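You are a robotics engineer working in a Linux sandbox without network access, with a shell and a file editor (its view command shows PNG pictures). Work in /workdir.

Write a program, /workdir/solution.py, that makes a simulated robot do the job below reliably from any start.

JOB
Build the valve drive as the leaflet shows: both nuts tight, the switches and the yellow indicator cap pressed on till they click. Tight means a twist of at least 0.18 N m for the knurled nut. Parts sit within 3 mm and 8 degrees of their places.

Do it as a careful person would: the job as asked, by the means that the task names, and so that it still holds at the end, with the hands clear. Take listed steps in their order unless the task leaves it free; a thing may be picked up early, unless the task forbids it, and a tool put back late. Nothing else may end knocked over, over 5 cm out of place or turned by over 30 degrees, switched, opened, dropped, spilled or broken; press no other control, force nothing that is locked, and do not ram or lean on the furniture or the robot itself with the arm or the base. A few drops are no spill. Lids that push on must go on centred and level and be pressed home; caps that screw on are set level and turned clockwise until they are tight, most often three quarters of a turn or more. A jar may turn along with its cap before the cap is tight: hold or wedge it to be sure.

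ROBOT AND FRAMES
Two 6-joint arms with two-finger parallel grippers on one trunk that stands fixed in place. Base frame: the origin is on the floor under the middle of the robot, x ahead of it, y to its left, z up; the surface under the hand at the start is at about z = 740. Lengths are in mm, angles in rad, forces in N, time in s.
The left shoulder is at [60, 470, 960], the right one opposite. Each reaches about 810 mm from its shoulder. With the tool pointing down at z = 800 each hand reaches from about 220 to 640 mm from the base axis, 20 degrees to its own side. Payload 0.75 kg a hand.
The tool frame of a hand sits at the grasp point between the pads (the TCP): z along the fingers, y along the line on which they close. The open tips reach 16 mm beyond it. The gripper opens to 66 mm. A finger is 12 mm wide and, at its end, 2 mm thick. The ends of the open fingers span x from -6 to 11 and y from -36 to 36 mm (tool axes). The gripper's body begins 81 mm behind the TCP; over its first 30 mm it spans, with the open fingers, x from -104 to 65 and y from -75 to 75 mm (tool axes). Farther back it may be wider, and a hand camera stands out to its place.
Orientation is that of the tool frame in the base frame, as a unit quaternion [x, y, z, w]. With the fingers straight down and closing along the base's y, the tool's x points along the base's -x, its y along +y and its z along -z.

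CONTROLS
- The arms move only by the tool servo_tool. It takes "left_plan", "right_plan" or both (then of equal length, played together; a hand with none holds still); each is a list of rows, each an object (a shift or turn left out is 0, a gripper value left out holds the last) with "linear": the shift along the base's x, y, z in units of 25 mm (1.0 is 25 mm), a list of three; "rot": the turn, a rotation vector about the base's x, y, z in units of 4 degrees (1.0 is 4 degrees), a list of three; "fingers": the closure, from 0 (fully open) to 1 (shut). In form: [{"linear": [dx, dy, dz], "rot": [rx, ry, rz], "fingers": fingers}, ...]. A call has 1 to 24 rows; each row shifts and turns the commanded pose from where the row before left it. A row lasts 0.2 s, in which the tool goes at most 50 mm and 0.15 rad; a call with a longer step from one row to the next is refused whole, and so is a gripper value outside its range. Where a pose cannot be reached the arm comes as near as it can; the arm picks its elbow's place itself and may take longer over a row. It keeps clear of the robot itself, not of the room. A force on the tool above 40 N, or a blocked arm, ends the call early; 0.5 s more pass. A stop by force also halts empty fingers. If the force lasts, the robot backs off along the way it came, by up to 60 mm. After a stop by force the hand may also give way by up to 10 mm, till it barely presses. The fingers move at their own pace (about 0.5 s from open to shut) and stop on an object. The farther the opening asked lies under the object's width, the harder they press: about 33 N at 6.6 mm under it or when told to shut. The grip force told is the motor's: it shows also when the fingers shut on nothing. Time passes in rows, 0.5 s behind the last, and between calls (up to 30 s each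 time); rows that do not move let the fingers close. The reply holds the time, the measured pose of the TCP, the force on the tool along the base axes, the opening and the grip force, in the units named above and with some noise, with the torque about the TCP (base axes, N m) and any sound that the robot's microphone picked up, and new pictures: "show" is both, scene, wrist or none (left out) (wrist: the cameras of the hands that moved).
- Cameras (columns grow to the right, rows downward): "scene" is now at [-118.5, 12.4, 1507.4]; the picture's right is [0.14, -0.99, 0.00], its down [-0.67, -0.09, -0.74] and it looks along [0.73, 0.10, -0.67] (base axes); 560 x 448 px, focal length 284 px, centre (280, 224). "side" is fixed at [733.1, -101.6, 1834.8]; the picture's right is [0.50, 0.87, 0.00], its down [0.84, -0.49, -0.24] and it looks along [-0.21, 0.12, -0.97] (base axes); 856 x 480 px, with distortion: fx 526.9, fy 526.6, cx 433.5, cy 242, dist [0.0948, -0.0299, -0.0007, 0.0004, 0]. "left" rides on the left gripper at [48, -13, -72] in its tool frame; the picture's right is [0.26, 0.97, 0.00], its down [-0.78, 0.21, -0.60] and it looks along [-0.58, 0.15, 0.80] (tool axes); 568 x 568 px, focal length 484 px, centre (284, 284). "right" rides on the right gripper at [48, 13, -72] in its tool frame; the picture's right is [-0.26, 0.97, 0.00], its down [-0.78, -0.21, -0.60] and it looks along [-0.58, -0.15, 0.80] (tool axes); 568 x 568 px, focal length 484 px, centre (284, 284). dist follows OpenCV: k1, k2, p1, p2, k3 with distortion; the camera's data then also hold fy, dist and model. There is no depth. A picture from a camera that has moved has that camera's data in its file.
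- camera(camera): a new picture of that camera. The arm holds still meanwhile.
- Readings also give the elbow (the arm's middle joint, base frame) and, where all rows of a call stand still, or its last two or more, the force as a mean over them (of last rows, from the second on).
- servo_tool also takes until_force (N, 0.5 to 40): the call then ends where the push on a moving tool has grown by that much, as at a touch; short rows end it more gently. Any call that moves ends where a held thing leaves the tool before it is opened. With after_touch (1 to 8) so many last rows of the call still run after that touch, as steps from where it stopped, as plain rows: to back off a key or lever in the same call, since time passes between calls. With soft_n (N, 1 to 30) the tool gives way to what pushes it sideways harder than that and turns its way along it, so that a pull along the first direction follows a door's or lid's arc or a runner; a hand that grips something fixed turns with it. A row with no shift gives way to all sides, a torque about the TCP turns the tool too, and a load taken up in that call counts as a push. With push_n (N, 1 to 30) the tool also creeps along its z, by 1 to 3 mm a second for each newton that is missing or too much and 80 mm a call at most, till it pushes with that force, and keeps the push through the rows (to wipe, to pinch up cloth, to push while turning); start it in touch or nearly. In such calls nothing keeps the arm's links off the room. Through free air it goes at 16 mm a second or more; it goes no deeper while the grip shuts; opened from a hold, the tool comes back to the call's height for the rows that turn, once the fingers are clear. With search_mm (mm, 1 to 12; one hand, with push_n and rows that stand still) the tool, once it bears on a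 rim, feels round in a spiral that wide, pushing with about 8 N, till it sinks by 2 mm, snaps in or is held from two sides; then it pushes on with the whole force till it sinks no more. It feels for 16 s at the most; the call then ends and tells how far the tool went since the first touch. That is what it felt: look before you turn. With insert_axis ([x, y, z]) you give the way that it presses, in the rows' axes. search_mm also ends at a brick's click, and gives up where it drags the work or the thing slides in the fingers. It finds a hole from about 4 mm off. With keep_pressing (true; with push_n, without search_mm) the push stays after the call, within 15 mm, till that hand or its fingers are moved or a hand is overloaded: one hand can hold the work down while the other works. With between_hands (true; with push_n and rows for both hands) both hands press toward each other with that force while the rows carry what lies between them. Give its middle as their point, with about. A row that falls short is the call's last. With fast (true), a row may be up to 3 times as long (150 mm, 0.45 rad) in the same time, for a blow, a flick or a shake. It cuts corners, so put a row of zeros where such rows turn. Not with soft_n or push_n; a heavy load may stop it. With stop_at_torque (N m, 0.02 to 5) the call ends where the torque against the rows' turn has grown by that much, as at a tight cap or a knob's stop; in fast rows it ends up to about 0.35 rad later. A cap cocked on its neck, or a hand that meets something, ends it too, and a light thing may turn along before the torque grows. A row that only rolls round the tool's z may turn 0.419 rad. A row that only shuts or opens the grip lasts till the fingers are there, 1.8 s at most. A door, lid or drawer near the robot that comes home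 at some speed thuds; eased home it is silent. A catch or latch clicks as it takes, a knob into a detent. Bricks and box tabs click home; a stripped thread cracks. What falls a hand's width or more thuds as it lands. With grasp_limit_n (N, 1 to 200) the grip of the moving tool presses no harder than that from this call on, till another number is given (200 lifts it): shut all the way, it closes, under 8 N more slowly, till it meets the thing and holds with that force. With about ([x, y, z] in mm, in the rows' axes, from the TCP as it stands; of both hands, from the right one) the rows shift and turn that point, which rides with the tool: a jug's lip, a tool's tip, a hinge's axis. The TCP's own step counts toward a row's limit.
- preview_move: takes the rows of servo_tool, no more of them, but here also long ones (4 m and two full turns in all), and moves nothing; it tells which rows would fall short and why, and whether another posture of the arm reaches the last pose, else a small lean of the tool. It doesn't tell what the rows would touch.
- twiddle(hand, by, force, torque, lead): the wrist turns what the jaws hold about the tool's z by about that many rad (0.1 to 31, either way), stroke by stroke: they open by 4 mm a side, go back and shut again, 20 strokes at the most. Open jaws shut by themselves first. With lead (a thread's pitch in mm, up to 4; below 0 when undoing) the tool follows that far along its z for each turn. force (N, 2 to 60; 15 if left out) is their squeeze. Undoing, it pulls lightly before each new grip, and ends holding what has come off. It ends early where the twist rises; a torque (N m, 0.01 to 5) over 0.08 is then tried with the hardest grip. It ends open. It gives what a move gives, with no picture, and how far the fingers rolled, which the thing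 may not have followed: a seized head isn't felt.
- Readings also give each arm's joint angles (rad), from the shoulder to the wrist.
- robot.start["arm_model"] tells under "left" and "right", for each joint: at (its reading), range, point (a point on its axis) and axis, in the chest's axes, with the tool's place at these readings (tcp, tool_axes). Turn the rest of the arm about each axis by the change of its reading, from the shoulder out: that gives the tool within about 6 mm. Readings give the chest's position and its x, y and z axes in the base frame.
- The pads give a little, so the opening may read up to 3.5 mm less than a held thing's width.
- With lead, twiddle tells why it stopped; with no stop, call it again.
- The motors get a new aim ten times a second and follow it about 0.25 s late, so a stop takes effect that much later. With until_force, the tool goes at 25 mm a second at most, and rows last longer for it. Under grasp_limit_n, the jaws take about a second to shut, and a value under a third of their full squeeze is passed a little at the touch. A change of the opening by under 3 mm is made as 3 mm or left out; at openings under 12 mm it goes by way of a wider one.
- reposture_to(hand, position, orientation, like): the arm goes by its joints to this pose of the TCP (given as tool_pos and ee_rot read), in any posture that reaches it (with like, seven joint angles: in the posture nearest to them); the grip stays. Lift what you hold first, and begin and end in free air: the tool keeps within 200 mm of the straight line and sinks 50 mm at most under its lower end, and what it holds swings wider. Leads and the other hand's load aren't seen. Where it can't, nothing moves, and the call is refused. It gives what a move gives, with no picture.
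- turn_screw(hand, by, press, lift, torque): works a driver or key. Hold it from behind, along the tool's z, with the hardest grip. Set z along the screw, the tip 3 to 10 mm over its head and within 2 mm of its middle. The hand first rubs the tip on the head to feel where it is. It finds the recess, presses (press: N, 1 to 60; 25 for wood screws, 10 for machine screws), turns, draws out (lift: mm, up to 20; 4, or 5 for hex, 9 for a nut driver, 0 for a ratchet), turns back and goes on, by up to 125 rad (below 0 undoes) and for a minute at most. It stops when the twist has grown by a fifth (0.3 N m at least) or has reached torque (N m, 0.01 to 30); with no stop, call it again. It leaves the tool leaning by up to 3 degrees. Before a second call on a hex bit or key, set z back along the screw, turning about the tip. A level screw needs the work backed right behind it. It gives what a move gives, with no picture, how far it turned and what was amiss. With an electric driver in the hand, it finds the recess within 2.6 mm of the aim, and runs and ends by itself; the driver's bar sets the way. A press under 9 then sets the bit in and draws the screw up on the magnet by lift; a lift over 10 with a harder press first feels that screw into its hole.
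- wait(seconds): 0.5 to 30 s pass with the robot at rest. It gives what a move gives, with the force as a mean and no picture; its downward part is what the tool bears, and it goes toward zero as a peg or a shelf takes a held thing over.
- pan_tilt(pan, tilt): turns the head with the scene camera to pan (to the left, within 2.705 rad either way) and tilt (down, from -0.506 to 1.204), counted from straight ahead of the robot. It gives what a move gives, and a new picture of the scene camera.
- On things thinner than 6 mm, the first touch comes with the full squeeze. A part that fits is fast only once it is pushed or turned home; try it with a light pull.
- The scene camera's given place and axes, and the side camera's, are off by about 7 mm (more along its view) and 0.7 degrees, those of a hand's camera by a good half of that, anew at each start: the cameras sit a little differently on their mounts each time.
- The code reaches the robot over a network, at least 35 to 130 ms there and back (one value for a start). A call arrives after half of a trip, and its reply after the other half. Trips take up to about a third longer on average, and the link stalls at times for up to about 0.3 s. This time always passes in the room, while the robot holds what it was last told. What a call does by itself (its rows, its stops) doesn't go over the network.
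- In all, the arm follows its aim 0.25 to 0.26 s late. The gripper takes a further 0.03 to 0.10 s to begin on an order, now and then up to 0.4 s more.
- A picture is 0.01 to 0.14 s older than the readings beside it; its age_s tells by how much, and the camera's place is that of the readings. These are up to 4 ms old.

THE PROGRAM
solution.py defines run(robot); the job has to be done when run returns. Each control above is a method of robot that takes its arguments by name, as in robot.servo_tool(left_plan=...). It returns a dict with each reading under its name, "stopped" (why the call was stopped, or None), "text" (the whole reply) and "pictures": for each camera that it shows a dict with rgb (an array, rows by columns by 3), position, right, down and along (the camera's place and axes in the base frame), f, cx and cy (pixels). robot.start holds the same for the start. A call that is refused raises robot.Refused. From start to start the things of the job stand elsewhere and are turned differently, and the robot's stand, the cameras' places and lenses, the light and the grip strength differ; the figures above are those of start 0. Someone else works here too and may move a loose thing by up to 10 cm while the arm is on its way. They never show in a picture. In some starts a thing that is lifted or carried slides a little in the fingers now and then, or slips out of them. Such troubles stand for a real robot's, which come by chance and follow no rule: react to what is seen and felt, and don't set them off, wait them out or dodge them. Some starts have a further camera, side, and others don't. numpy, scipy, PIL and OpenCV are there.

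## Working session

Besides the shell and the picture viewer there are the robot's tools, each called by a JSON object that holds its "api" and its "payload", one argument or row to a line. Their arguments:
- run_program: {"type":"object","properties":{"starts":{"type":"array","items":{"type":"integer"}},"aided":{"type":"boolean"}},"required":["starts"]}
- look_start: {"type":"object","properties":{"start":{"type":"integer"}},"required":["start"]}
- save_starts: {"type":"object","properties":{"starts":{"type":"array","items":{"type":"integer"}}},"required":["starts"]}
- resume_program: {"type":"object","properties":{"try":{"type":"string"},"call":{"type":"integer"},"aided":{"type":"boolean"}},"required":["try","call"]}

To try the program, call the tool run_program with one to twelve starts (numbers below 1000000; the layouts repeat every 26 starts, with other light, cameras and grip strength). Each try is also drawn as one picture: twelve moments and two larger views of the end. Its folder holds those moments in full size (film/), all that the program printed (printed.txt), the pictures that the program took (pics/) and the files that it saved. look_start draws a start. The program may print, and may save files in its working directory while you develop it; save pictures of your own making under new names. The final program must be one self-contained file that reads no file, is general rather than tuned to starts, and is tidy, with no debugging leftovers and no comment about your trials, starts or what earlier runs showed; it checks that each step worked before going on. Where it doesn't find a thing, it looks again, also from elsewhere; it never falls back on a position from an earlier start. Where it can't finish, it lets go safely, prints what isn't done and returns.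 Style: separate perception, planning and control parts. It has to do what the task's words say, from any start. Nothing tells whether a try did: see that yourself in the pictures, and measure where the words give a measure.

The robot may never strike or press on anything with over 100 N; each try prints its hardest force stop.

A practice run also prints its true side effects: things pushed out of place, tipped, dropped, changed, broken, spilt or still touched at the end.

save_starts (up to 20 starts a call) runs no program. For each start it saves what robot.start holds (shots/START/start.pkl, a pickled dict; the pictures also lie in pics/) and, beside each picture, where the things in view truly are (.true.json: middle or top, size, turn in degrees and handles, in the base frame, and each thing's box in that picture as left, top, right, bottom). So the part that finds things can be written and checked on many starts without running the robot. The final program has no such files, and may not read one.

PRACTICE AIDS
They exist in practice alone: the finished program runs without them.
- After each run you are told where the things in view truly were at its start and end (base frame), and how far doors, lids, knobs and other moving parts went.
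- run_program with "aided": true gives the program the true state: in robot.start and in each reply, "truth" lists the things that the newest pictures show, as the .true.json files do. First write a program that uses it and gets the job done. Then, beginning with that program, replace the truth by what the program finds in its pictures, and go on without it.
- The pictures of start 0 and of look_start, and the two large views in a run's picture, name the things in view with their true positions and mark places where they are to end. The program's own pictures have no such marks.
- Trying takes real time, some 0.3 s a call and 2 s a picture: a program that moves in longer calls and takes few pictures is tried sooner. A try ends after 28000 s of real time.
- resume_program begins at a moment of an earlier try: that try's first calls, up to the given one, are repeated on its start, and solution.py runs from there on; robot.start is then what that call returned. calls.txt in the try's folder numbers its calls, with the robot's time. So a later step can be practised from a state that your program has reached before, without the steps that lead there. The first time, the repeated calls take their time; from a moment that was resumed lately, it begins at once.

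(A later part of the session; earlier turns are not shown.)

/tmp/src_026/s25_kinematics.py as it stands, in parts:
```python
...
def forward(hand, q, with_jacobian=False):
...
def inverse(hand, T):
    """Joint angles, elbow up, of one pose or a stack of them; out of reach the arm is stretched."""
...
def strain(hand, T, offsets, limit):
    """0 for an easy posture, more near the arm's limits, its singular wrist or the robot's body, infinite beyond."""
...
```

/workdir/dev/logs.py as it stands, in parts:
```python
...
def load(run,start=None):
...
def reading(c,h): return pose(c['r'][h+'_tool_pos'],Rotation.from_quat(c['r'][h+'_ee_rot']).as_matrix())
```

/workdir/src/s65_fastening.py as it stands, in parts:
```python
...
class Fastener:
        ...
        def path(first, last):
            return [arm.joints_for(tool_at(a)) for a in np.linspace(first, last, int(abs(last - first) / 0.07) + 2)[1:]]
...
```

```bash
cd /workdir; grep -B34 "^144 209s casting" runs/026_start56/notes.txt | cut -c1-130; echo; sed -n 62,110p runs/026_start32/notes.txt | grep -v casting | cut -c1-130
```

```text
108 166s look [ 0.6 -0.3 -0.8 -0.  -0.2  0. ] 0.95
112 170s closed 9.90 11 [-0.3 -0.2  0.3  0.3  0.3  0.9]
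114 172s in hand 0.91 [-0.7  0.1  0.3  0.1 -0.1 -0. ] 9.90
116 177s in hand 0.92 [-0.7  0.1  0.4  0.1 -0.2 -0. ] 9.90
116 177s casting 0 True 0.80 178.82 [-0.2 -0.1  0.1 -0.   0.  -0.1]
117 178s lower 29.00 [ 0.3  1.2 28.4  0.5 -0.  -0.2] [-5.3  5.1  1.2] 
118 178s in hand 0.93 [-0.7  0.1  0.4  0.1 -0.2 -0.1] 9.90
118 178s casting 0 True 0.76 146.30 [-0.3  0.5  0.1  0.   0.  -0.1]
120 180s aim 0 [-0.7  1.9 26.6  0.8  0.4 -0. ]
121 182s lower 16.00 [ 0.2  0.1 19.1 -0.  -0.2 -0. ] [ 1.7 -1.1  4.3] 
122 183s helped [-0.4  0.5 14.   0.2 -0.2 -0.1] [ 2.9 -3.6  5.2]
123 185s lower 8.00 [-0.3  0.2 13.8  0.1  0.   0.1] [-9.1  9.2  8.4] 
124 186s helped [-0.2  0.2 13.   0.1  0.   0.1] [ 7.4 -7.1  9.5]
125 188s lower 34.00 [-0.3  0.2 36.9 -0.3 -0.3  0.2] [ 13.3 -13.2  -3.6] 
126 190s lower 29.00 [-0.1 -0.5 31.5 -0.3 -0.1  0. ] [-8.9  9.3  1.7] 
127 190s in hand 0.89 [-2.3  0.1  1.1  0.2 -7.7  0.1] 9.90
127 190s casting 0 True 0.77 155.64 [-0.4  0.1 -0.1  0.   0.  -0.1]
128 192s lower 16.18 [-0.2  0.8 14.9  0.2  0.1  0.2] [ 2.6 -2.8 -4.8] 
130 193s in hand 0.88 [-0. -0.  0.  0. -0. -0.] 9.90
130 193s casting 0 True 0.78 169.68 [ 4.6 -4.7  3.4 -0.5 -0.4  0.1]
131 195s lower 29.00 [-1.6  0.1 36.4 -0.5 -0.3 -0.2] [-0.1  1.1  4.9] 
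132 195s in hand 0.87 [ 0.   0.   0.   0.  -0.1 -0. ] 9.90
132 195s casting 0 False 0.13 27.38 [ 1.5 -2.   2.3 -0.2 -0.3 -0.1]
132 195s casting 8 False 0.29 48.79 [-23.8  12.7  -1.5   0.2   0.2  -2.2]
133 196s surprise [  1.  -19.3   0.    0.  -19.4   0. ] [ 3.3 -4.2 15.2]
134 197s surprise [-0.  51.3 -0.   1.5 27.2  0.3] [ -6.7   6.2 -38.2]
134 197s aim 2 [ 1.7 -2.3 43.8 -1.5 -1.1  0.1]
135 199s lower 16.00 [ 3.8 -4.1 47.7 -2.5 -1.6  0. ] [-11.2  11.2  10.3] 
136 200s helped [-1.6  4.1 20.6  0.3  0.2  0. ] [-9.2  8.5  1. ]
137 202s lower 34.00 [-0.8 -0.1 57.8 -1.4 -0.8 -0. ] [ 0.7 -0.7  0.8] 
139 204s surprise [  -0.6   78.6 -113.2    0.    44.8   -0.2] [  2.3  -1.7 -13.9]
139 204s lower 47.00 [-2.9  4.4 60.9 -0.5 -0.4  0. ] [-7.  7.  1.] 
142 206s casting 4 True 0.83 175.10 [-2.8  2.2 -1.9  0.2  0.3  0. ]
144 209s in hand 0.90 [ 0.2  0.   0.5 -0.  -0.2  0. ] 9.90
144 209s casting 0 True 0.78 160.85 [ 1.1 -1.1 -0.1  0.   0.1 -0. ]

120 186s helped [ 0.3 -0.1 32.8 -0.3 -0.1  0. ] [ 6.9  7.  10.5]
121 188s lower 48.00 [ 0.1 -1.5 52.2 -0.3  0.  -0. ] [16.1 12.2 -1.7] 
122 190s lower 43.00 [ 0.4  0.6 43.8 -0.  -0.  -0.1] [1.8 2.9 3.2] 
123 190s in hand 0.37 [ 0.5 -0.3 -0.1 -0.  -0.3  0. ] 9.70
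123 190s aim 1 [-0.6  0.5 43.8 -0.6  0.2 -0.1]
124 192s lower 30.00 [ 0.4 -0.3 32.4 -0.3  0.  -0. ] [-10.1  -8.    1.7] 
125 193s lower 22.00 [ 0.7 -0.5 23.6 -0.3  0.  -0.1] [3.2 3.4 3.4] 
126 195s lower -2.00 [ 0.9 -0.5  0.2 -0.4  0.1  0.1] [2.5 2.3 3.2] 
130 200s seen 0.81 [-0.3 -0.1  0.3 -0.3 -0.1  0. ]
130 200s == yellow gear
130 200s transfer left True lean 35.63 [574.9 347.  752.3]
134 209s look [ 0.3 -1.1 -1.7  0.1 -0.4 -0. ] 0.94
137 213s closed 9.70 11 [ 0.5  0.5  1.  -0.  -0.1 -0.1]
139 215s in hand 0.93 [ 0.1 -0.   1.7  0.3  0.1 -0.2] 9.70
141 219s in hand 0.91 [ 0.1  0.1  1.8 -0.   0.3  0. ] 9.70
142 221s lower 36.00 [ 4.2 -1.6 32.8  0.3 -1.   0.3] [-6.1  5.9  1.2] 
143 221s in hand 0.89 [ 0.1  0.1  1.8  0.   0.2 -0. ] 9.70
145 223s aim 0 [ 0.7 -0.1 33.5  0.   0.1  0.2]
146 224s lower 23.00 [-1.   0.2 28.1  0.1  0.6  0.2] [-1.   1.8  3.5] 
147 226s helped [ 0.5  0.  22.2  0.2  0.2  0.1] [ 4.5 -4.5  8.2]
148 227s lower 15.00 [-0.1  0.3 21.8  0.   0.1  0.2] [-7.1  8.1  4.8] 
149 229s helped [ 0.1  0.1 21.2  0.2  0.3  0.3] [ 4.3 -2.4  7.7]
150 231s lower 41.00 [ 1.4  0.4 43.5  0.3  0.   0.1] [ 1.6 -1.6 -5.7] 
151 233s lower 36.00 [ 0.2 -1.2 40.2 -0.3  0.2  0.3] [-4.   4.9  2.4] 
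152 233s in hand 0.90 [-1.8  0.1  2.9  0.1 -9.5 -0.2] 10.10
153 235s lower 13.63 [ 0.8 -0.8 17.6  0.  -0.1  0.2] [ 12.2 -12.3  -2.5] 
153 235s SETBACK the yellow gear cannot be put on as it is held
156 239s in hand 0.88 [-0.   0.   0.  -0.1 -0.1  0.1] 10.10
158 242s down 1.50 [-0.1 -0.3 -0.7 -0.1 -0.2  0.1]
159 243s down 4.00 [ 1.  -1.6 -0.7 -0.4 -0.2 -0.1]
165 251s transfer right True lean 27.84 [402.8  34.2 746.6]
169 260s look [-0.7  1.7  0.8 -0.1  0.6  0. ] 0.92
172 264s closed 10.10 11 [ 0.3  0.4 -0.1 -0.  -0.  -0.2]
174 265s in hand 0.89 [ 0.3 -0.2 -0.3 -0.2 -0.7  0.1] 10.10
176 269s in hand 0.90 [ 0.3 -0.3 -0.3 -0.1 -0.3  0. ] 10.10
177 271s lower 36.00 [-1.5  0.3 38.   0.   0.  -0.1] [2.9 1.6 3. ] 
178 271s in hand 0.88 [ 0.3 -0.3 -0.2 -0.  -0.4  0. ] 10.10
180 273s aim 0 [-0.7  1.  33.3  0.3  0.1 -0.1]
181 274s lower 23.00 [ 0.4 -1.1 25.3 -0.3  0.1  0. ] [1.  0.7 6.5] 
182 275s lower 15.00 [ 0.2 -2.5 24.9 -0.8  0.1 -0. ] [-4.  -3.9 11.5] 
183 276s helped [ 0.4 -0.3 15.8 -0.2  0.1 -0. ] [-4.7 -2.6  2.9]
```

```bash
cd /workdir; python3 tools/shots.py 26 56 118,127,130,132,142,146 0.75 3; cat tools/calls.py; python3 tools/calls.py 26 56 126 150 | cut -c1-220; ls runs/026_start56/film
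```

```text
import sys; sys.path.insert(0,'/workdir/dev')
from logs import *
D=load(int(sys.argv[1]),int(sys.argv[2])); a,b=int(sys.argv[3]),int(sys.argv[4]); cal=Calibration(); prev={}
for c in D['calls']:
    for h in HANDS:
        if h+'_plan' in c['kw'] or c['kw'].get('hand')==h:
            q=inverse(h,reading(c,h)); cal.state=c['state']; T=cal.tool(h,q); lead=inverse(h,c['cmd'][h])-q-lag_of(q)[0]
            if a<=c['n']<=b:
                print(c['n'],h[0],'%-8s'%[s for s in c['stack'] if s not in('play','follow','move','<genexpr>','g')][0][:8],len(c['kw'].get(h+'_plan',[])),'tip',apply(T,TIP),'dq',np.round((q-prev.get(h,q))*1e3).astype(int),'lead',np.round(lead*1e3).astype(int),'F',np.round(c['r'][h+'_force']).astype(int),c['r'][h+'_gripper_width'],(c['r']['stopped'] or '')[:70],c['r'].get('heard',''))
            prev[h]=q
    if c['name']=='camera' and a<=c['n']<=b: print(c['n'],'camera',c['stack'][3:5])
print(q.round(2))
126 l lower    4 tip [557.6  -1.6 840.8] dq [-1 11 -4  5 -6 -5] lead [ -1  30 -16  -1   0   2] F [-9  9  2] 9.9  
127 camera ['look_down', 'put_on']
128 l lower    5 tip [556.9  -0.4 854.9] dq [  1 -17 -16  -6  38   7] lead [ -1 -10 -13   1   0  -3] F [ 3 -3 -5] 9.9  
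129 l travel   4 tip [557.8   1.3 862.5] dq [  -1  224 -508  -10  407    8] lead [  7  70 -79  -3  33   5] F [-7  8  3] 9.9  
130 camera ['look_down', 'bring_over']
131 l lower    3 tip [557.5  -4.2 845.4] dq [  6  72 -91  -1  11   5] lead [  3  31   5  -2 -13   4] F [0 1 5] 9.9  
132 camera ['look_down', 'put_on']
133 l settle   2 tip [560.6  -4.2 840.2] dq [ -3  -2  24  -2 -29  -1] lead [ -1  10  37   0 -24   3] F [-2  1  3] 9.9  
134 l settle   1 tip [561.1  -4.6 852.8] dq [  0 -47  56   0 -22   1] lead [  0  78 -58   2  30   3] F [-8  7  6] 9.9  
135 l lower    8 tip [563.3  -6.7 856.8] dq [ -1 -26  46   2 -40  -2] lead [   1  129 -122    0   57    4] F [-11  11  10] 9.9  
136 l push     3 tip [556.6  -0.4 829.7] dq [ 0 21 30  1  7  0] lead [  1  27 -16  -3   6   2] F [-9  8  1] 9.9  
137 l lower    5 tip [558.1  -4.  866.8] dq [   2   21 -157   -1  100    3] lead [  3  17   4  -4 -10   2] F [ 1 -1  1] 9.9  
138 l sync     0 tip [557.1  -2.9 855.8] dq [ 0 11  9 -1 -5  0] lead [ 3  6 -5 -2 -5  2] F [ 3 -2 -5] 9.9  
139 l lower    2 tip [555.1   0.7 870. ] dq [ -2 -84 120   0 -34  -2] lead [  -2   68 -113    0   50    1] F [-7  7  1] 9.9  
140 l sync     0 tip [555.2   0.5 873.3] dq [ -1  20 -51   3  30  -3] lead [ -1  48 -62  -3  19   4] F [-4  4 -1] 9.9  
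141 l travel   6 tip [470.3  42.4 910.9] dq [  54 -390  579  -22   34   76] lead [  5 -21  21  -5  -7   3] F [ 11 -12  -1] 9.9  
142 camera ['view', 'relocate_casting']
143 l travel   6 tip [555.8   1.1 853. ] dq [ -55  384 -500   21  -95  -72] lead [   0   94 -152    0   70    0] F [-8  9  0] 9.9  
144 camera ['look_down', 'bring_over']
145 l lower    3 tip [561.2  -4.2 863.8] dq [   1   66 -158   -2   56    0] lead [ -3  58   6   4 -10  -4] F [-4  3  9] 9.9  
146 camera ['look_down', 'put_on']
147 l settle   1 tip [561.2  -3.6 856.8] dq [-1 12  0  2 -1  0] lead [ -3  30  54   4 -46  -7] F [-4  4 10] 9.9  
148 l settle   1 tip [562.2  -5.3 861.9] dq [  0 -40  69   4 -42  -9] lead [ -1  98 -62   1  22   1] F [-11  10  11] 9.9  
149 l lower    13 tip [562.3  -5.8 854. ] dq [  0 -10  45   0 -34   2] lead [   1  121 -104   -1   46    2] F [ 2 -2  0] 9.9 stopped in row 9 (left hand): the force on the tool passed its limit a 
150 l push     6 tip [558.3  -1.9 828.8] dq [  0 -10  94   1 -51  -1] lead [  1  63 -80  -3  64   2] F [  9 -10   8] 9.9  
[-0.  -0.4  2.1 -0.   1.4 -0.1]
00_0s.png
01_38s.png
02_88s.png
03_131s.png
04_210s.png
05_296s.png
06_453s.png
07_633s.png
08_786s.png
09_920s.png
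10_1133s.png
11_1298s.png
```

View /tmp/m.png

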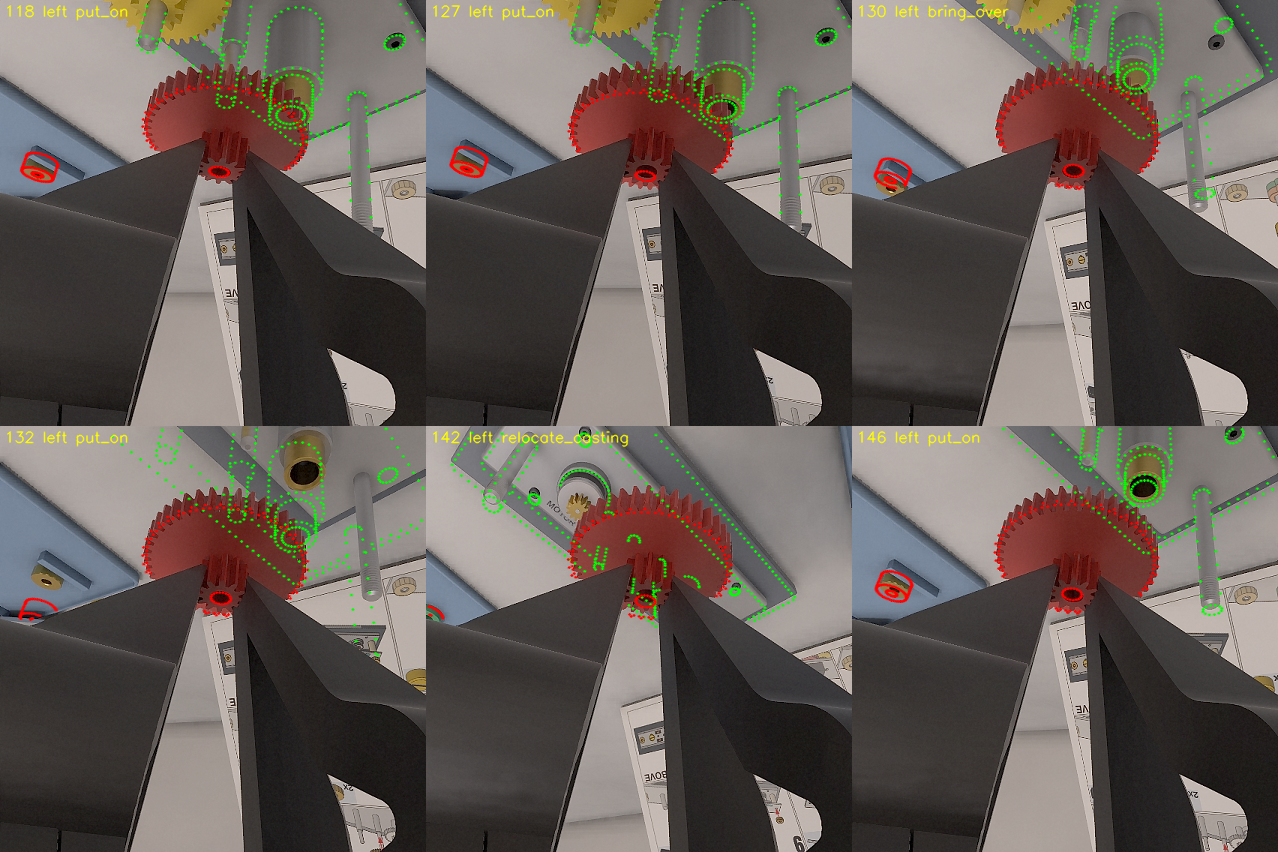

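```bash
cd /workdir; cat src/s25_kinematics.py; cat > /tmp/q.py <<'E'
import sys; sys.path.insert(0,'/workdir/dev')
from logs import *
D=load(26,56)
for c in D['calls']:
    if 116<=c['n']<=153 and 'left_plan' in c['kw']:
        q=inverse('left',reading(c,'left'))
        print(c['n'],q.round(3),c['r'].get('left_joint angles'),inverse('left',c['cmd']['left']).round(2)[1:3], round(float(strain('left',forward('left',q),np.zeros(6),1.22)),2), c['r']['text'][:0])
E
python3 /tmp/q.py
```

```text
from s20_models import *  # LINK

# =====================================================================================
# Kinematics of the arms (joints: base, shoulder, elbow, forearm roll, wrist pitch, wrist roll)
# =====================================================================================

SHOULDER = {"left": np.array([60.0, 470.0, 960.0]), "right": np.array([60.0, -470.0, 960.0])}
UPPER_ARM = np.array([60.0, 0.0, 300.0])
FOREARM, HAND_LENGTH = 300.0, 199.5
REACH = 598.0            # farthest useful distance of the wrist from the shoulder
BODY_FRONT, BODY_TOP = 186.0, 842.0      # the robot's own body, with a margin
OUTERMOST = np.array([(64, 26, -71), (64, -26, -71), (64, 26, -97), (64, -26, -97), (34, 75, -80), (34, -75, -80),
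                      (-24, 75, -80), (-24, -75, -80), (-108, 26, -99), (-108, -26, -99), (-108, 26, -140),
                      (-108, -26, -140), (30, 35, -140), (30, -35, -140), (35, 0, -180), (35, 0, -225)], float)
STIFFNESS = np.array([72.0, 280.0, 240.0, 46.0, 95.0, 10.4]) * 1e3      # N mm / rad


def forward(hand, q, with_jacobian=False):
    side = SIDE[hand]
    base = rot_z(side * q[0])
    upper = base @ rot_y(q[1])
    fore = upper @ rot_y(q[2])
    rolled = fore @ rot_z(side * q[3])
    R = rolled @ rot_y(q[4]) @ rot_z(side * q[5])
    elbow = SHOULDER[hand] + upper @ UPPER_ARM
    wrist = elbow + FOREARM * fore[:, 2]
    T = pose(wrist + HAND_LENGTH * R[:, 2], R)
    if not with_jacobian:
        return T
    axes = np.array([side * Z, base[:, 1], base[:, 1], side * fore[:, 2], rolled[:, 1], side * R[:, 2]])
    pivots = np.array([SHOULDER[hand], SHOULDER[hand], elbow, wrist, wrist, wrist])
    return T, np.vstack([np.cross(axes, T[:3, 3] - pivots).T, axes.T])


def wrist_of(hand, T):
    return T[..., :3, 3] - HAND_LENGTH * T[..., :3, 2] - SHOULDER[hand]


def inverse(hand, T):
    """Joint angles, elbow up, of one pose or a stack of them; out of reach the arm is stretched."""
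    side, upper, offset = SIDE[hand], norm(UPPER_ARM), np.arctan2(UPPER_ARM[0], UPPER_ARM[2])
    x, y, z = np.moveaxis(wrist_of(hand, T), -1, 0)
    bend = np.arccos(np.clip((x * x + y * y + z * z - upper ** 2 - FOREARM ** 2) / (2 * upper * FOREARM), -1, 1))
    shoulder = np.arctan2(np.hypot(x, y), z) - offset
    shoulder = shoulder - np.arctan2(FOREARM * np.sin(bend), upper + FOREARM * np.cos(bend))
    base, pitch = np.arctan2(y, x)[..., None], (shoulder + bend + offset)[..., None]
    radial = np.cos(base) * T[..., 0, :3] + np.sin(base) * T[..., 1, :3]
    across = np.cos(base) * T[..., 1, :3] - np.sin(base) * T[..., 0, :3]
    below = np.cos(pitch) * radial - np.sin(pitch) * T[..., 2, :3]
    along = np.sin(pitch) * radial + np.cos(pitch) * T[..., 2, :3]
    return np.stack([side * base[..., 0], shoulder, bend + offset, side * np.arctan2(across[..., 2], below[..., 2]),
                     np.arccos(np.clip(along[..., 2], -1, 1)), side * np.arctan2(along[..., 1], -along[..., 0])], -1)


def lag_of(q):
    """How far each joint's command has to lead it: for its sag, and either way for its friction."""
    upper, fore, hand = np.sin(np.cumsum(q[[1, 2, 4]]))
    sag = [0, -10.8 - 12.3 * upper - 4.6 * fore - 10.9 * hand, -0.8 - 1.1 * upper - 6 * fore + 9.5 * hand,
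           0, 0.3 + 1.2 * hand, 0]
    friction = [0.5 + 3.3 * abs(upper), 9 + 10.5 * abs(upper), 6.9, 3.9, 2.6, 2.7]
    return np.array(sag) * 1e-3, np.array(friction) * 1e-3


def bearing(hand, point):
    return heading(point[:2] - SHOULDER[hand][:2])


def tool_axes(azimuth, lean=0.0):
    """Fingers down and leaning toward the azimuth, with the camera behind and below them."""
    return rot_z(azimuth) @ rot_y(np.pi - lean)


def strain(hand, T, offsets, limit):
    """0 for an easy posture, more near the arm's limits, its singular wrist or the robot's body, infinite beyond."""
    q = inverse(hand, T) - offsets
    reach = np.linalg.norm(wrist_of(hand, T), axis=-1)
    corners = spread_out(T, OUTERMOST)
    off_body = np.maximum(corners[..., 0] - BODY_FRONT, corners[..., 2] - BODY_TOP).min(-1)
    shares = np.stack([(reach - 575) / (REACH - 575), (q[..., 1] - 1.1) / 0.09, (q[..., 2] - 2.35) / 0.3,
                       (np.abs(q[..., 3]) - 0.8) / 1.0, (0.55 - q[..., 4]) / 0.3, (q[..., 4] - 1.85) / 0.25,
                       (np.abs(q[..., 5]) - 2.0) / 0.8, (30 - off_body) / 22])
    return np.where(shares.max(0) <= limit, (np.maximum(shares, 0) ** 2).sum(0), np.inf)
117 [ 0.8  1.   0.8  0.   0.8 -0.1] [0.768, 0.969, 0.0, 0.792, 0.017, 0.796, -0.133] [1.  0.8] 0.03 
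119 [ 0.8  1.   0.8  0.   0.8 -0.1] [0.768, 0.969, 0.0, 0.792, 0.017, 0.789, -0.124] [0.9 0.8] 0.03 
120 [ 0.8  1.   0.8  0.   0.8 -0.1] [0.768, 0.969, 0.0, 0.796, 0.019, 0.799, -0.131] [0.9 0.8] 0.03 
121 [ 0.8  1.   0.8  0.   0.8 -0.1] [0.77, 0.972, 0.0, 0.819, 0.019, 0.757, -0.129] [1.  0.8] 0.0 
122 [ 0.8  1.   0.8  0.   0.7 -0.1] [0.771, 0.977, 0.0, 0.827, 0.017, 0.745, -0.129] [1.  0.8] 0.0 
123 [ 0.8  1.   0.8  0.   0.7 -0.1] [0.77, 0.979, 0.0, 0.824, 0.017, 0.745, -0.126] [1.  0.8] 0.0 
124 [ 0.8  1.   0.8  0.   0.7 -0.1] [0.77, 0.981, 0.0, 0.824, 0.019, 0.747, -0.126] [1.  0.8] 0.0 
125 [ 0.8  0.9  0.8  0.   0.8 -0.1] [0.77, 0.946, 0.0, 0.813, 0.017, 0.784, -0.126] [0.9 0.8] 0.01 
126 [ 0.8  1.   0.8  0.   0.8 -0.1] [0.77, 0.955, 0.0, 0.813, 0.021, 0.775, -0.131] [0.9 0.8] 0.01 
128 [ 0.8  0.9  0.8  0.   0.8 -0.1] [0.77, 0.941, 0.0, 0.789, 0.017, 0.82, -0.126] [0.9 0.8] 0.03 
129 [ 0.8  1.2  0.3  0.   1.2 -0.1] [0.77, 1.173, 0.0, 0.267, 0.005, 1.234, -0.113] [1.2 0.2] inf 
131 [ 0.8  1.2  0.2  0.   1.2 -0.1] [0.775, 1.232, 0.0, 0.199, 0.005, 1.23, -0.11] [1.2 0.2] inf 
133 [ 0.8  1.2  0.2  0.   1.2 -0.1] [0.771, 1.237, 0.0, 0.209, 0.003, 1.208, -0.11] [1.2 0.2] inf 
134 [ 0.8  1.2  0.3  0.   1.2 -0.1] [0.771, 1.196, 0.0, 0.257, 0.005, 1.19, -0.11] [1.2 0.2] inf 
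135 [ 0.8  1.2  0.3  0.   1.1 -0.1] [0.771, 1.166, 0.0, 0.309, 0.005, 1.148, -0.11] [1.3 0.2] inf 
136 [ 0.8  1.2  0.4  0.   1.1 -0.1] [0.771, 1.175, 0.0, 0.365, 0.005, 1.141, -0.11] [1.2 0.3] inf 
137 [ 0.8  1.2  0.2  0.   1.2 -0.1] [0.775, 1.18, 0.0, 0.237, 0.003, 1.227, -0.108] [1.2 0.2] inf 
139 [ 0.8  1.1  0.3  0.   1.2 -0.1] [0.773, 1.134, 0.0, 0.314, 0.005, 1.216, -0.11] [1.2 0.2] inf 
141 [ 0.8  0.8  0.9 -0.   1.3 -0. ] [0.826, 0.761, 0.0, 0.85, -0.016, 1.278, -0.037] [0.7 0.9] 0.0 
143 [ 0.8  1.1  0.4  0.   1.2 -0.1] [0.771, 1.147, 0.0, 0.349, 0.005, 1.183, -0.108] [1.2 0.2] inf 
145 [ 0.8  1.2  0.2  0.   1.2 -0.1] [0.771, 1.197, 0.0, 0.218, 0.005, 1.223, -0.108] [1.2 0.2] inf 
147 [ 0.8  1.2  0.2  0.   1.2 -0.1] [0.771, 1.208, 0.0, 0.222, 0.005, 1.22, -0.108] [1.2 0.2] inf 
148 [ 0.8  1.2  0.3  0.   1.2 -0.1] [0.771, 1.189, 0.0, 0.248, 0.009, 1.201, -0.117] [1.2 0.2] inf 
149 [ 0.8  1.2  0.3  0.   1.2 -0.1] [0.771, 1.169, 0.0, 0.312, 0.01, 1.157, -0.117] [1.3 0.2] inf 
150 [ 0.8  1.2  0.4  0.   1.1 -0.1] [0.771, 1.166, 0.0, 0.393, 0.01, 1.114, -0.117] [1.2 0.3] 1.88 
151 [ 0.8  1.2  0.4  0.   1.1 -0.1] [0.77, 1.18, 0.0, 0.365, 0.01, 1.114, -0.117] [1.3 0.2] inf 
152 [ 0.8  1.2  0.4  0.   1.1 -0.1] [0.771, 1.187, 0.0, 0.4, 0.01, 1.087, -0.117] [1.2 0.4] 2.3 
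153 [ 0.8  1.2  0.4  0.   1.1 -0.1] [0.771, 1.185, 0.0, 0.414, 0.01, 1.075, -0.115] [1.3 0.2] 2.29 
```

```bash
cd /workdir; grep -A22 "== top plate" runs/026_start77/notes.txt | cut -c1-130; python3 tools/calls.py 26 77 186 218 | cut -c1-200; grep -B16 -A12 "sleeve is not in its" runs/026_start56/notes.txt | cut -c1-130; python3 tools/shots.py 26 77 185,194,203,212 0.6 4
```

```text
181 244s == top plate
186 257s drag right 32.00 [-23.8 -14.7  -0. ]
190 262s SETBACK the fingers did not get behind the top plate
192 265s casting 4 True 0.78 339.78 [ 0.5  0.2 -0.8  0.  -0.   0.2]
195 274s drag right 32.00 [-13.9  -7.9  -0. ]
199 278s SETBACK the fingers did not get behind the top plate
201 281s casting 4 True 0.77 336.37 [-0.  -0.1 -0.2 -0.  -0.  -0. ]
204 290s drag right 32.00 [-24.5 -13.5  -0. ]
208 294s SETBACK the fingers did not get behind the top plate
210 297s casting 4 True 0.78 347.99 [ 0.2  0.4 -0.2  0.  -0.1  0. ]
213 308s drag right 32.00 [-35.8 -17.9  -0. ]
222 326s drag right 32.00 [-27.4 -29.1  -0. ]
228 336s transfer right False lean 39.60 [ 635.6 -157.1  756.7]
230 340s look [ 0.5  0.3 -0.6  0.7 -0.5  0. ] 0.80
235 346s closed 51.70 52 [-0.1 -1.4 -1.2 -0.3  0.2 -0.1]
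237 347s in hand 0.67 [ 0.1 -0.2  0.4 -0.5 -0.3 -0. ] 51.70
239 350s in hand 0.71 [ 0.2 -0.2  0.3 -0.3 -0.2 -0.1] 51.70
241 353s down 1.50 [ 1.2  1.6  2.   0.1 -0.4 -0. ]
245 356s transfer left True lean 30.00 [456.6 -63.1 756. ]
250 369s look [ 2.5 -1.3 -2.4  0.3  0.3  0. ] 0.70
255 375s closed 51.70 52 [ 0.4 -0.7 -0.2 -0.4 -0.1 -0. ]
257 376s in hand 0.57 [ 0.5  0.  -0.5  0.7 -0.2  0.4] 51.70
260 387s in hand 0.56 [ 0.6 -0.1 -0.2  0.4 -0.4  0.2] 51.70
186 r travel   8 tip [ 677.3 -168.   775.3] dq [ -94  370  -63   95 -778 -201] lead [ -4  29 -19   9  -2 -13] F [-9 -5  3] 49.9  
187 r drag     5 tip [ 679.4 -167.   747.1] dq [ -3  61 -22  20 -44 -24] lead [-1 27 -9 -3 -4  1] F [-12  -6   5] 49.9  
188 r settle   1 tip [ 679.7 -167.   747. ] dq [ 0  3 -7 -1  6  4] lead [-1 26 -3 -2  4 -3] F [-2 -1  4] 49.9  
189 r settle   1 tip [ 679.2 -167.4  746.7] dq [ 0  0  0 -1  4 11] lead [ -1  22  13  -3   0 -14] F [5 2 5] 50.2  
190 r drag     5 tip [ 676.1 -170.5  772.6] dq [  1 -64  35 -18  36   3] lead [ 2 -9 -6  5  6 -7] F [17  8 -6] 49.9  
191 r travel   11 tip [447.4  41.8 919.6] dq [ 404 -248  -41  198  441 -494] lead [ -2  -7 -12   1   5   3] F [11 11  0] 66.0  
192 camera ['view', 'relocate_casting']
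193 r travel   11 tip [ 539.2 -193.6  932.4] dq [-316 -110   86 -289  340  704] lead [  3 -15   6  -1   3   1] F [15  8  1] 66.0  
194 camera ['view', 'examine']
195 r travel   8 tip [ 664.2 -148.   771.6] dq [ -39  354  -31   26 -797  -81] lead [ -1  23 -15   3  -4  -7] F [-13  -7   3] 49.9  
196 r drag     4 tip [ 667.3 -146.7  749. ] dq [  0  50 -18   2 -45  -8] lead [ 0 29 -7  3 -7 -2] F [-12  -6   6] 49.9  
197 r settle   1 tip [ 667.4 -146.6  748.8] dq [  1   4 -10  -3  10  11] lead [  2  28   3   5  -3 -14] F [-3 -1  6] 49.9  
198 r settle   1 tip [ 667.6 -146.6  748.6] dq [ 0 -1  3 -2 -4  3] lead [ 3 33  1  0  9 -9] F [0 0 9] 49.9  
199 r drag     5 tip [ 662.6 -148.8  771.9] dq [ -1 -59  31   5  45 -13] lead [  2 -10  -3   2  -2  -3] F [10  6 -5] 49.9  
200 r travel   11 tip [447.3  41.7 919.5] dq [ 356 -240  -60  256  451 -612] lead [ -2  -5 -15   5   4  -1] F [14 15  1] 66.0  
201 camera ['view', 'relocate_casting']
202 r travel   11 tip [ 538.5 -192.6  932.2] dq [-315 -108   83 -285  343  695] lead [  3 -14   3  -1   0   7] F [15  9  1] 66.0  
203 camera ['view', 'examine']
204 r travel   8 tip [ 676.6 -169.7  771.4] dq [ -84  362  -49   60 -785 -134] lead [  2  24 -11  -3 -12   5] F [-14  -6   3] 49.9  
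205 r drag     4 tip [ 679.9 -168.9  747.6] dq [  1  51 -15  -5 -51   6] lead [  3  28  -4   0 -11   2] F [-7 -4  6] 49.9  
206 r settle   2 tip [ 680.4 -168.6  747.3] dq [ 0  0  4  2 -9  6] lead [ 4 32 -9 -2 14 -5] F [-3 -3  6] 49.9  
207 r settle   1 tip [ 680.4 -168.6  747.2] dq [0 0 0 0 0 0] lead [ 5 31 -8 -3 11 -4] F [-3 -3  6] 49.9  
208 r drag     5 tip [ 676.2 -170.2  772.3] dq [  1 -57  20  -3  55  -4] lead [  5 -10  -4  -2   4  -2] F [14  6 -5] 49.9  
209 r travel   11 tip [445.   40.9 915.4] dq [ 401 -250  -28  230  442 -568] lead [ -2  -3 -27   5  11   0] F [ 4  5 -3] 66.0  
210 camera ['view', 'relocate_casting']
211 r travel   11 tip [ 537.5 -190.6  932.5] dq [-311 -103   62 -288  352  700] lead [  0 -14   2   3   1   2] F [ 9  6 -1] 66.0  
212 camera ['view', 'examine']
213 r travel   8 tip [ 654.8 -125.1  781.3] dq [   5  345  -44  -50 -782   64] lead [  3  28 -18  -2   0   4] F [-13  -8   2] 49.9  
214 r drag     4 tip [ 654.8 -125.4  752.4] dq [  0  51  -3  -5 -48   6] lead [  2  30 -21  -1   0   3] F [-9 -6  4] 49.9  
215 r drag     10 tip [ 621.6 -142.3  760. ] dq [   6 -176  338  -32 -170   52] lead [  3  -1   2   5  -5 -15] F [13  7 -3] 49.9  
216 r drag     3 tip [ 625.2 -140.4  760.4] dq [ -1  14 -32   6  19  -5] lead [  3  27 -13   1   2  -1] F [-10  -7   4] 49.9  
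217 r drag     6 tip [ 623.2 -140.4  791. ] dq [  1 -59   1  14  66 -17] lead [  1  -8 -17  -3  -5   6] F [ 4  4 -5] 49.9  
218 r travel   8 tip [ 530.4 -190.6  936. ] dq [  -6  -57 -491   72 1143  -99] lead [ -3  -3 -29   7  14  -2] F [ 3  2 -4] 66.0  
[-0.  -0.4  2.1 -0.   1.4  0. ]
212 296s in hand 0.75 [-1.5  0.6  0.8 -0.3  0.7  0.3] 16.80
212 296s casting 0 False 0.00 0.00 [0. 0. 0. 0. 0. 0.]
212 296s casting 8 False 0.00 0.00 [0. 0. 0. 0. 0. 0.]
213 298s lower 77.00 [-1.9  1.  79.3  0.3  0.3 -0. ] [ 16.6 -12.4  -1. ] 
214 298s in hand 0.70 [-1.6  0.7  0.9 -0.4  0.7  0.4] 16.80
214 298s casting 0 False 0.00 0.00 [0. 0. 0. 0. 0. 0.]
214 298s casting 8 False 0.00 0.00 [0. 0. 0. 0. 0. 0.]
216 300s aim 0 [-1.5  1.8 73.1  0.4  0.   0.1]
217 303s lower 64.00 [ 0.1  0.6 67.6  0.1 -0.2  0.1] [-8.7  7.2  5.4] 
218 305s helped [-1.5  4.8 56.2  1.4  0.2  0.1] [-4.   2.8  5.2]
219 307s lower -2.00 [ 0.8  0.3 -1.7  0.2  0.3 -0.3] [-3.4  3.3  4.6] 
222 310s casting 0 False 0.67 11.35 [ 0.5  0.6 -0.5  0.  -0.   0.1]
222 310s seen 0.84 [ 2.2 -2.3 -2.1 -0.6 -0.4  0. ]
224 312s casting 4 True 0.78 273.21 [ 0.8 -0.3  0.1 -0.1 -0.2  0. ]
226 315s casting 0 True 0.82 80.90 [-0.2  0.9 -0.3  0.1  0.1  0.1]
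226 315s seen 0.90 [ 2.  -1.8 -2.  -0.2 -0.4  0. ]
226 315s SETBACK the sleeve is not in its place
228 317s casting 4 True 0.78 285.23 [ 0.5 -0.6  0.1 -0.1 -0.1 -0. ]
228 317s transfer left True lean 56.30 [636.   17.4 788. ]
230 320s look [-0.3 -2.2  1.3 -0.5  0.1 -0. ] 0.85
235 326s closed 16.60 18 [ 0.2 -0.3 -0.8 -0.5  0.6  0.1]
237 329s in hand 0.80 [ 1.3  0.4 -1.8 -0.1  1.7  0.1] 16.60
239 330s in hand 0.80 [ 1.2  0.4 -1.6 -0.1  1.6  0.1] 16.60
239 330s casting 0 False 0.00 0.00 [0. 0. 0. 0. 0. 0.]
239 330s casting 8 False 0.00 0.00 [0. 0. 0. 0. 0. 0.]
240 332s lower 77.00 [-1.5  1.  76.2  0.5 -0.1 -0.1] [-11.6   7.3   2.7] 
241 332s in hand 0.76 [ 1.2  0.4 -1.7 -0.   1.8  0.1] 16.60
241 332s casting 0 False 0.00 0.00 [0. 0. 0. 0. 0. 0.]
241 332s casting 8 False 0.00 0.00 [0. 0. 0. 0. 0. 0.]
```

View /tmp/m.png

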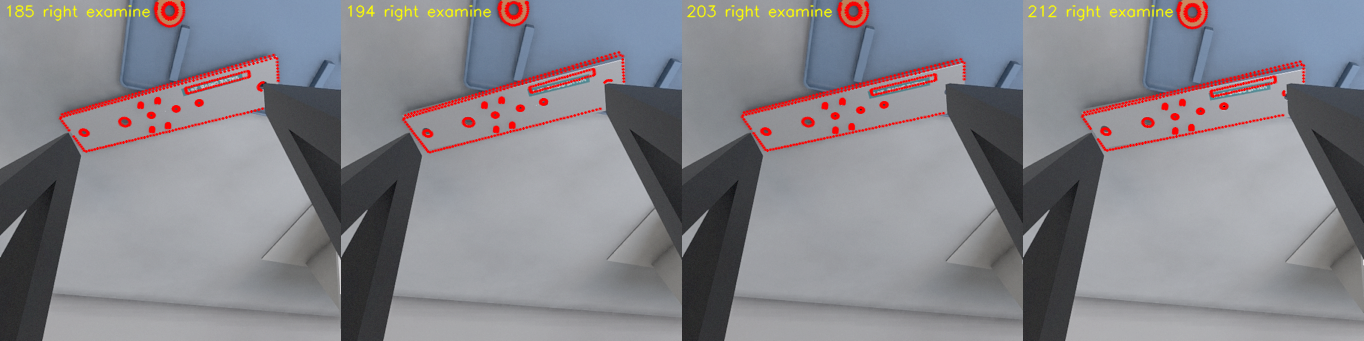

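```bash
cd /workdir; cat src/s38_room.py; grep -n "def locate" -A48 src/s30_tracking.py; grep -n "TRAY" src/s20_models.py; grep -n "def tray_body" -A22 src/s20_models.py
```

```text
from s22_job import *  # LINK
from s35_calibration import *  # LINK

# =====================================================================================
# Perception: what is believed to stand on the bench
# =====================================================================================

FAR = 30.0               # clearances beyond this do not matter


class Thing:
    def __init__(self, body, T, kind=None, quality=0.0):
        self.body, self.pose, self.kind, self.quality = body, T, kind, quality
        self.corners = body.corners()
        self.threaded = False            # of a nut: it has begun to go down its post
        self.fast = False                # screwed tight or clicked home

    @property
    def middle(self):
        return apply(self.pose, [0, 0, self.kind.height / 2])

    @property
    def tumbled(self):
        return bool(self.pose[2, 2] < (-0.3 if self.kind is SWITCH else 0.9))


class Room:
    """The casting with what is fitted to it, the trays, the leaflet and the loose parts."""

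    def __init__(self, calibration):
        self.calibration = calibration
        self.assembly = casting_body()
        self.casting_found = False
        self.fitted = []
        self.trays = {}
        self.leaflet = None
        self.edge = None                 # a frame on the bench's near edge, with x into the bench
        self.parts = []
        self.lost = {}                   # by kind, where a part that has gone was last

    def things(self):
        casting = Thing(self.assembly, self.calibration.casting()) if self.casting_found else None
        return [thing for thing in (casting, self.leaflet, *self.trays.values(), *self.parts) if thing]

    def of_kind(self, kind):
        return [part for part in self.parts if part.kind is kind]

    def missing(self, kind):
        wanted = sum(step.kind is kind and step not in self.fitted for step in STEPS)
        return wanted - len(self.of_kind(kind))

    def note(self, found):
        """Take in a part that was seen, unless a better sighting claims its place or its kind is complete."""
        rivals = [part for part in self.parts if norm(part.middle - found.middle) < (60 if found.kind is TOP_PLATE else 13)
                  and (part.kind is TOP_PLATE) == (found.kind is TOP_PLATE)]
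        if not rivals and self.missing(found.kind) <= 0:
            rivals = sorted(self.of_kind(found.kind), key=lambda part: part.quality)[:1] or [found]
        if all(part.quality < found.quality for part in rivals):
            self.parts = [part for part in self.parts if part not in rivals] + [found]

    def has_room_for(self, part):
        """Whether a sighting can be a loose part: it is on the bench, and neither inside anything nor fitted."""
        place = self.on_casting(pose(part.middle))[:3, 3]
        return (apply(inv(self.edge), part.middle)[0] > -10 and part.middle[2] > BENCH_Z
                and self.leaflet.body.distance(apply(inv(self.leaflet.pose), part.middle)) > 5
                and all(norm(place - step.seat[:3, 3] - step.kind.height / 2 * Z) > (6, 14)[step.kind.colour == part.kind.colour]
                        for step in self.fitted))

    def lose(self, part):
        self.parts.remove(part)
        self.lost[part.kind] = part.middle

    def on_casting(self, T):
        return inv(self.calibration.casting()) @ T

    def is_on_casting(self, part):
        return bool((np.abs(self.on_casting(part.pose)[:2, 3]) < [115, 45]).all())

    def carry_along(self, before):
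        """What lies on the casting has moved with it from this pose."""
        for part in filter(self.is_on_casting, self.parts):
            part.pose = self.calibration.casting() @ inv(before) @ part.pose

    def fit(self, step, part):
        """The part has become one with the casting. Teeth and cams may turn, so their edges are not used."""
        self.parts.remove(part)
        self.fitted.append(step)
        self.assembly.add(part.body, step.seat, 0.0 if part.kind.yaw_period else 0.8)

    def floor(self, point):
        """Height of the bench or tray under a point."""
        for tray in self.trays.values():
            if (np.abs(apply(inv(tray.pose), [*point[:2], 0])[:2]) < [103, 117]).all():
                return BENCH_Z + TRAY_FLOOR
        return BENCH_Z

    def ground(self, points):
        """Heights of the bench, or of a tray's floor, rim or rests, under these points."""
        heights = np.zeros(points.shape[:-1])
        for side, tray in self.trays.items():
            cells = np.clip(np.round(apply(inv(tray.pose), points)[..., :2]).astype(int) + 125, 0, 250)
            heights = np.maximum(heights, tray_relief(side)[cells[..., 0], cells[..., 1]])
        return np.where(apply(inv(self.edge), points)[..., 0] < 15, 0, BENCH_Z + heights)

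    def clearance(self, points, *without):
        """Distance of points from everything that stands up from the bench and the trays' floors."""
        flat = points.reshape(-1, 3)
        nearest = np.full(len(flat), FAR)
        x, y, z = np.ascontiguousarray(flat.T)
        for thing in self.things():
            if thing in without:
                continue
            corners = apply(thing.pose, thing.corners)
            low, high = corners.min(0) - FAR, corners.max(0) + FAR
            near = np.flatnonzero((z < high[2]) & (x > low[0]) & (x < high[0]) & (y > low[1]) & (y < high[1]))
            for some in np.split(near, range(20000, len(near), 20000)):
                distance = thing.body.distance(apply(inv(thing.pose), flat[some]))
                nearest[some] = np.minimum(nearest[some], distance - 6 * (thing is self.leaflet))
        return nearest.reshape(points.shape[:-1])
220:def locate(picture, body, expected, covariance, rng, keep=3, judge=None):
221-    """The best fit of a body near its expected pose in the camera's frame; a judge may rate each fit anew."""
222-    prior = np.linalg.inv(covariance)
223-
224-    def merit(fit):
225-        off = gap(fit.pose, expected)
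226-        return fit.agreement - 0.003 * off @ prior @ off
227-    starts = search(picture, body, expected, covariance, rng, keep)
228-    fits = [refine(picture, body, T, expected, covariance, (6, 3, 3)) for T in starts]
229-    for fit in fits if judge else ():
230-        off = gap(fit.pose, expected)
231-        fit.agreement = judge(fit) * min(1.0, 30 / (off @ prior @ off + 1e-9))
232-    return max(fits, key=merit, default=Fit(expected))
233-
234-
235-def spread_of(shift, turn, axes=np.eye(3)):
236-    """Covariance of a pose from its standard deviations along and about the given axes."""
237-    covariance = np.zeros((6, 6))
238-    covariance[:3, :3] = axes * (np.ones(3) * shift) ** 2 @ axes.T
239-    covariance[3:, 3:] = axes * (np.ones(3) * turn) ** 2 @ axes.T
240-    return covariance
241-
242-
243-def carried(covariance, lever):
244-    """Covariance of a point that lies at lever from the origin of an uncertain pose."""
245-    A = np.eye(6)
246-    A[:3, 3:] = -skew(lever)
247-    return A @ covariance @ A.T
248-
249-
250-def rotated(matrix, R):
251-    """A covariance or information matrix in other axes."""
252-    A = np.kron(np.eye(2), R)
253-    return A @ matrix @ A.T
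254-
255-
256-def edge_merits(picture, body, T, shifts, spread):
257-    """How well the body's edges match at pose T under each of these shifts (camera frame)."""
258-    _, seen, _, normals, weights = (a[::max(1, len(a) // 120)] for a in visible_edges(picture, body, T))
259-    if len(seen) < 20:
260-        return np.full(len(shifts), -np.inf)
261-    pixels = picture.project(seen.astype(np.float32) + shifts[:, None].astype(np.float32)) + 0.5
262-    u = np.clip(pixels[..., 0], 0, picture.width - 1).astype(int)
263-    v = np.clip(pixels[..., 1], 0, picture.height - 1).astype(int)
264-    return picture.ridges(spread)[direction_layers(normals), v, u] @ weights / weights.sum()
265-
266-
267-def sweep(picture, body, centre, ranges, pitch, yaws, spread, keep=3):
268-    """The poses on a grid on the bench (room frame) at which the body's edges match best."""
74:TRAY_FLOOR, TRAY_RIM, RIB_TOP, TUBE_TOP, PLATE = 5.0, 9.0, 14.5, 20.4, 4.8
107:        body.box((s * 101, s * 105), (-119, 119), (0, TRAY_RIM)).box((-105, 105), (s * 115, s * 119), (0, TRAY_RIM))
113:    body.rectangle((-105, 105), (-119, 119), TRAY_RIM, (36, 40))
114:    return body.rectangle((-101, 101), (-115, 115), TRAY_RIM, (24, 26), 0.4)
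121:    relief = TRAY_FLOOR * (np.abs(cells[..., :2]) <= [105, 119]).all(-1)
122:    for top in (TRAY_RIM, RIB_TOP, TUBE_TOP):
103:def tray_body(side):
104-    """The rim and the rests of a tray; its floor is left out."""
105-    body = Body()
106-    for s in (-1, 1):
107-        body.box((s * 101, s * 105), (-119, 119), (0, TRAY_RIM)).box((-105, 105), (s * 115, s * 119), (0, TRAY_RIM))
108-        if side == "right":
109-            xs, ys = (37, 89), (s * 67, s * 75)
110-            body.box(xs, ys, (0, RIB_TOP)).rectangle(xs, ys, RIB_TOP, (12, 2))
111-    if side == "left":
112-        body.cylinder(67, -79, 8.4, 0, TUBE_TOP).circle(67, -79, TUBE_TOP, 8.4, 16).circle(67, -79, TUBE_TOP, 5.5, 16)
113-    body.rectangle((-105, 105), (-119, 119), TRAY_RIM, (36, 40))
114-    return body.rectangle((-101, 101), (-115, 115), TRAY_RIM, (24, 26), 0.4)
115-
116-
117-@functools.lru_cache(None)
118-def tray_relief(side):
119-    """The tray's heights on a millimetre grid that reaches 125 mm from its middle."""
120-    cells = np.stack(np.meshgrid(np.arange(-125, 126), np.arange(-125, 126), [0], indexing="ij"), -1)[:, :, 0]
121-    relief = TRAY_FLOOR * (np.abs(cells[..., :2]) <= [105, 119]).all(-1)
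122-    for top in (TRAY_RIM, RIB_TOP, TUBE_TOP):
123-        relief[tray_body(side).distance(cells + (top - 1) * Z) <= 0] = top
124-    return relief
125-
```

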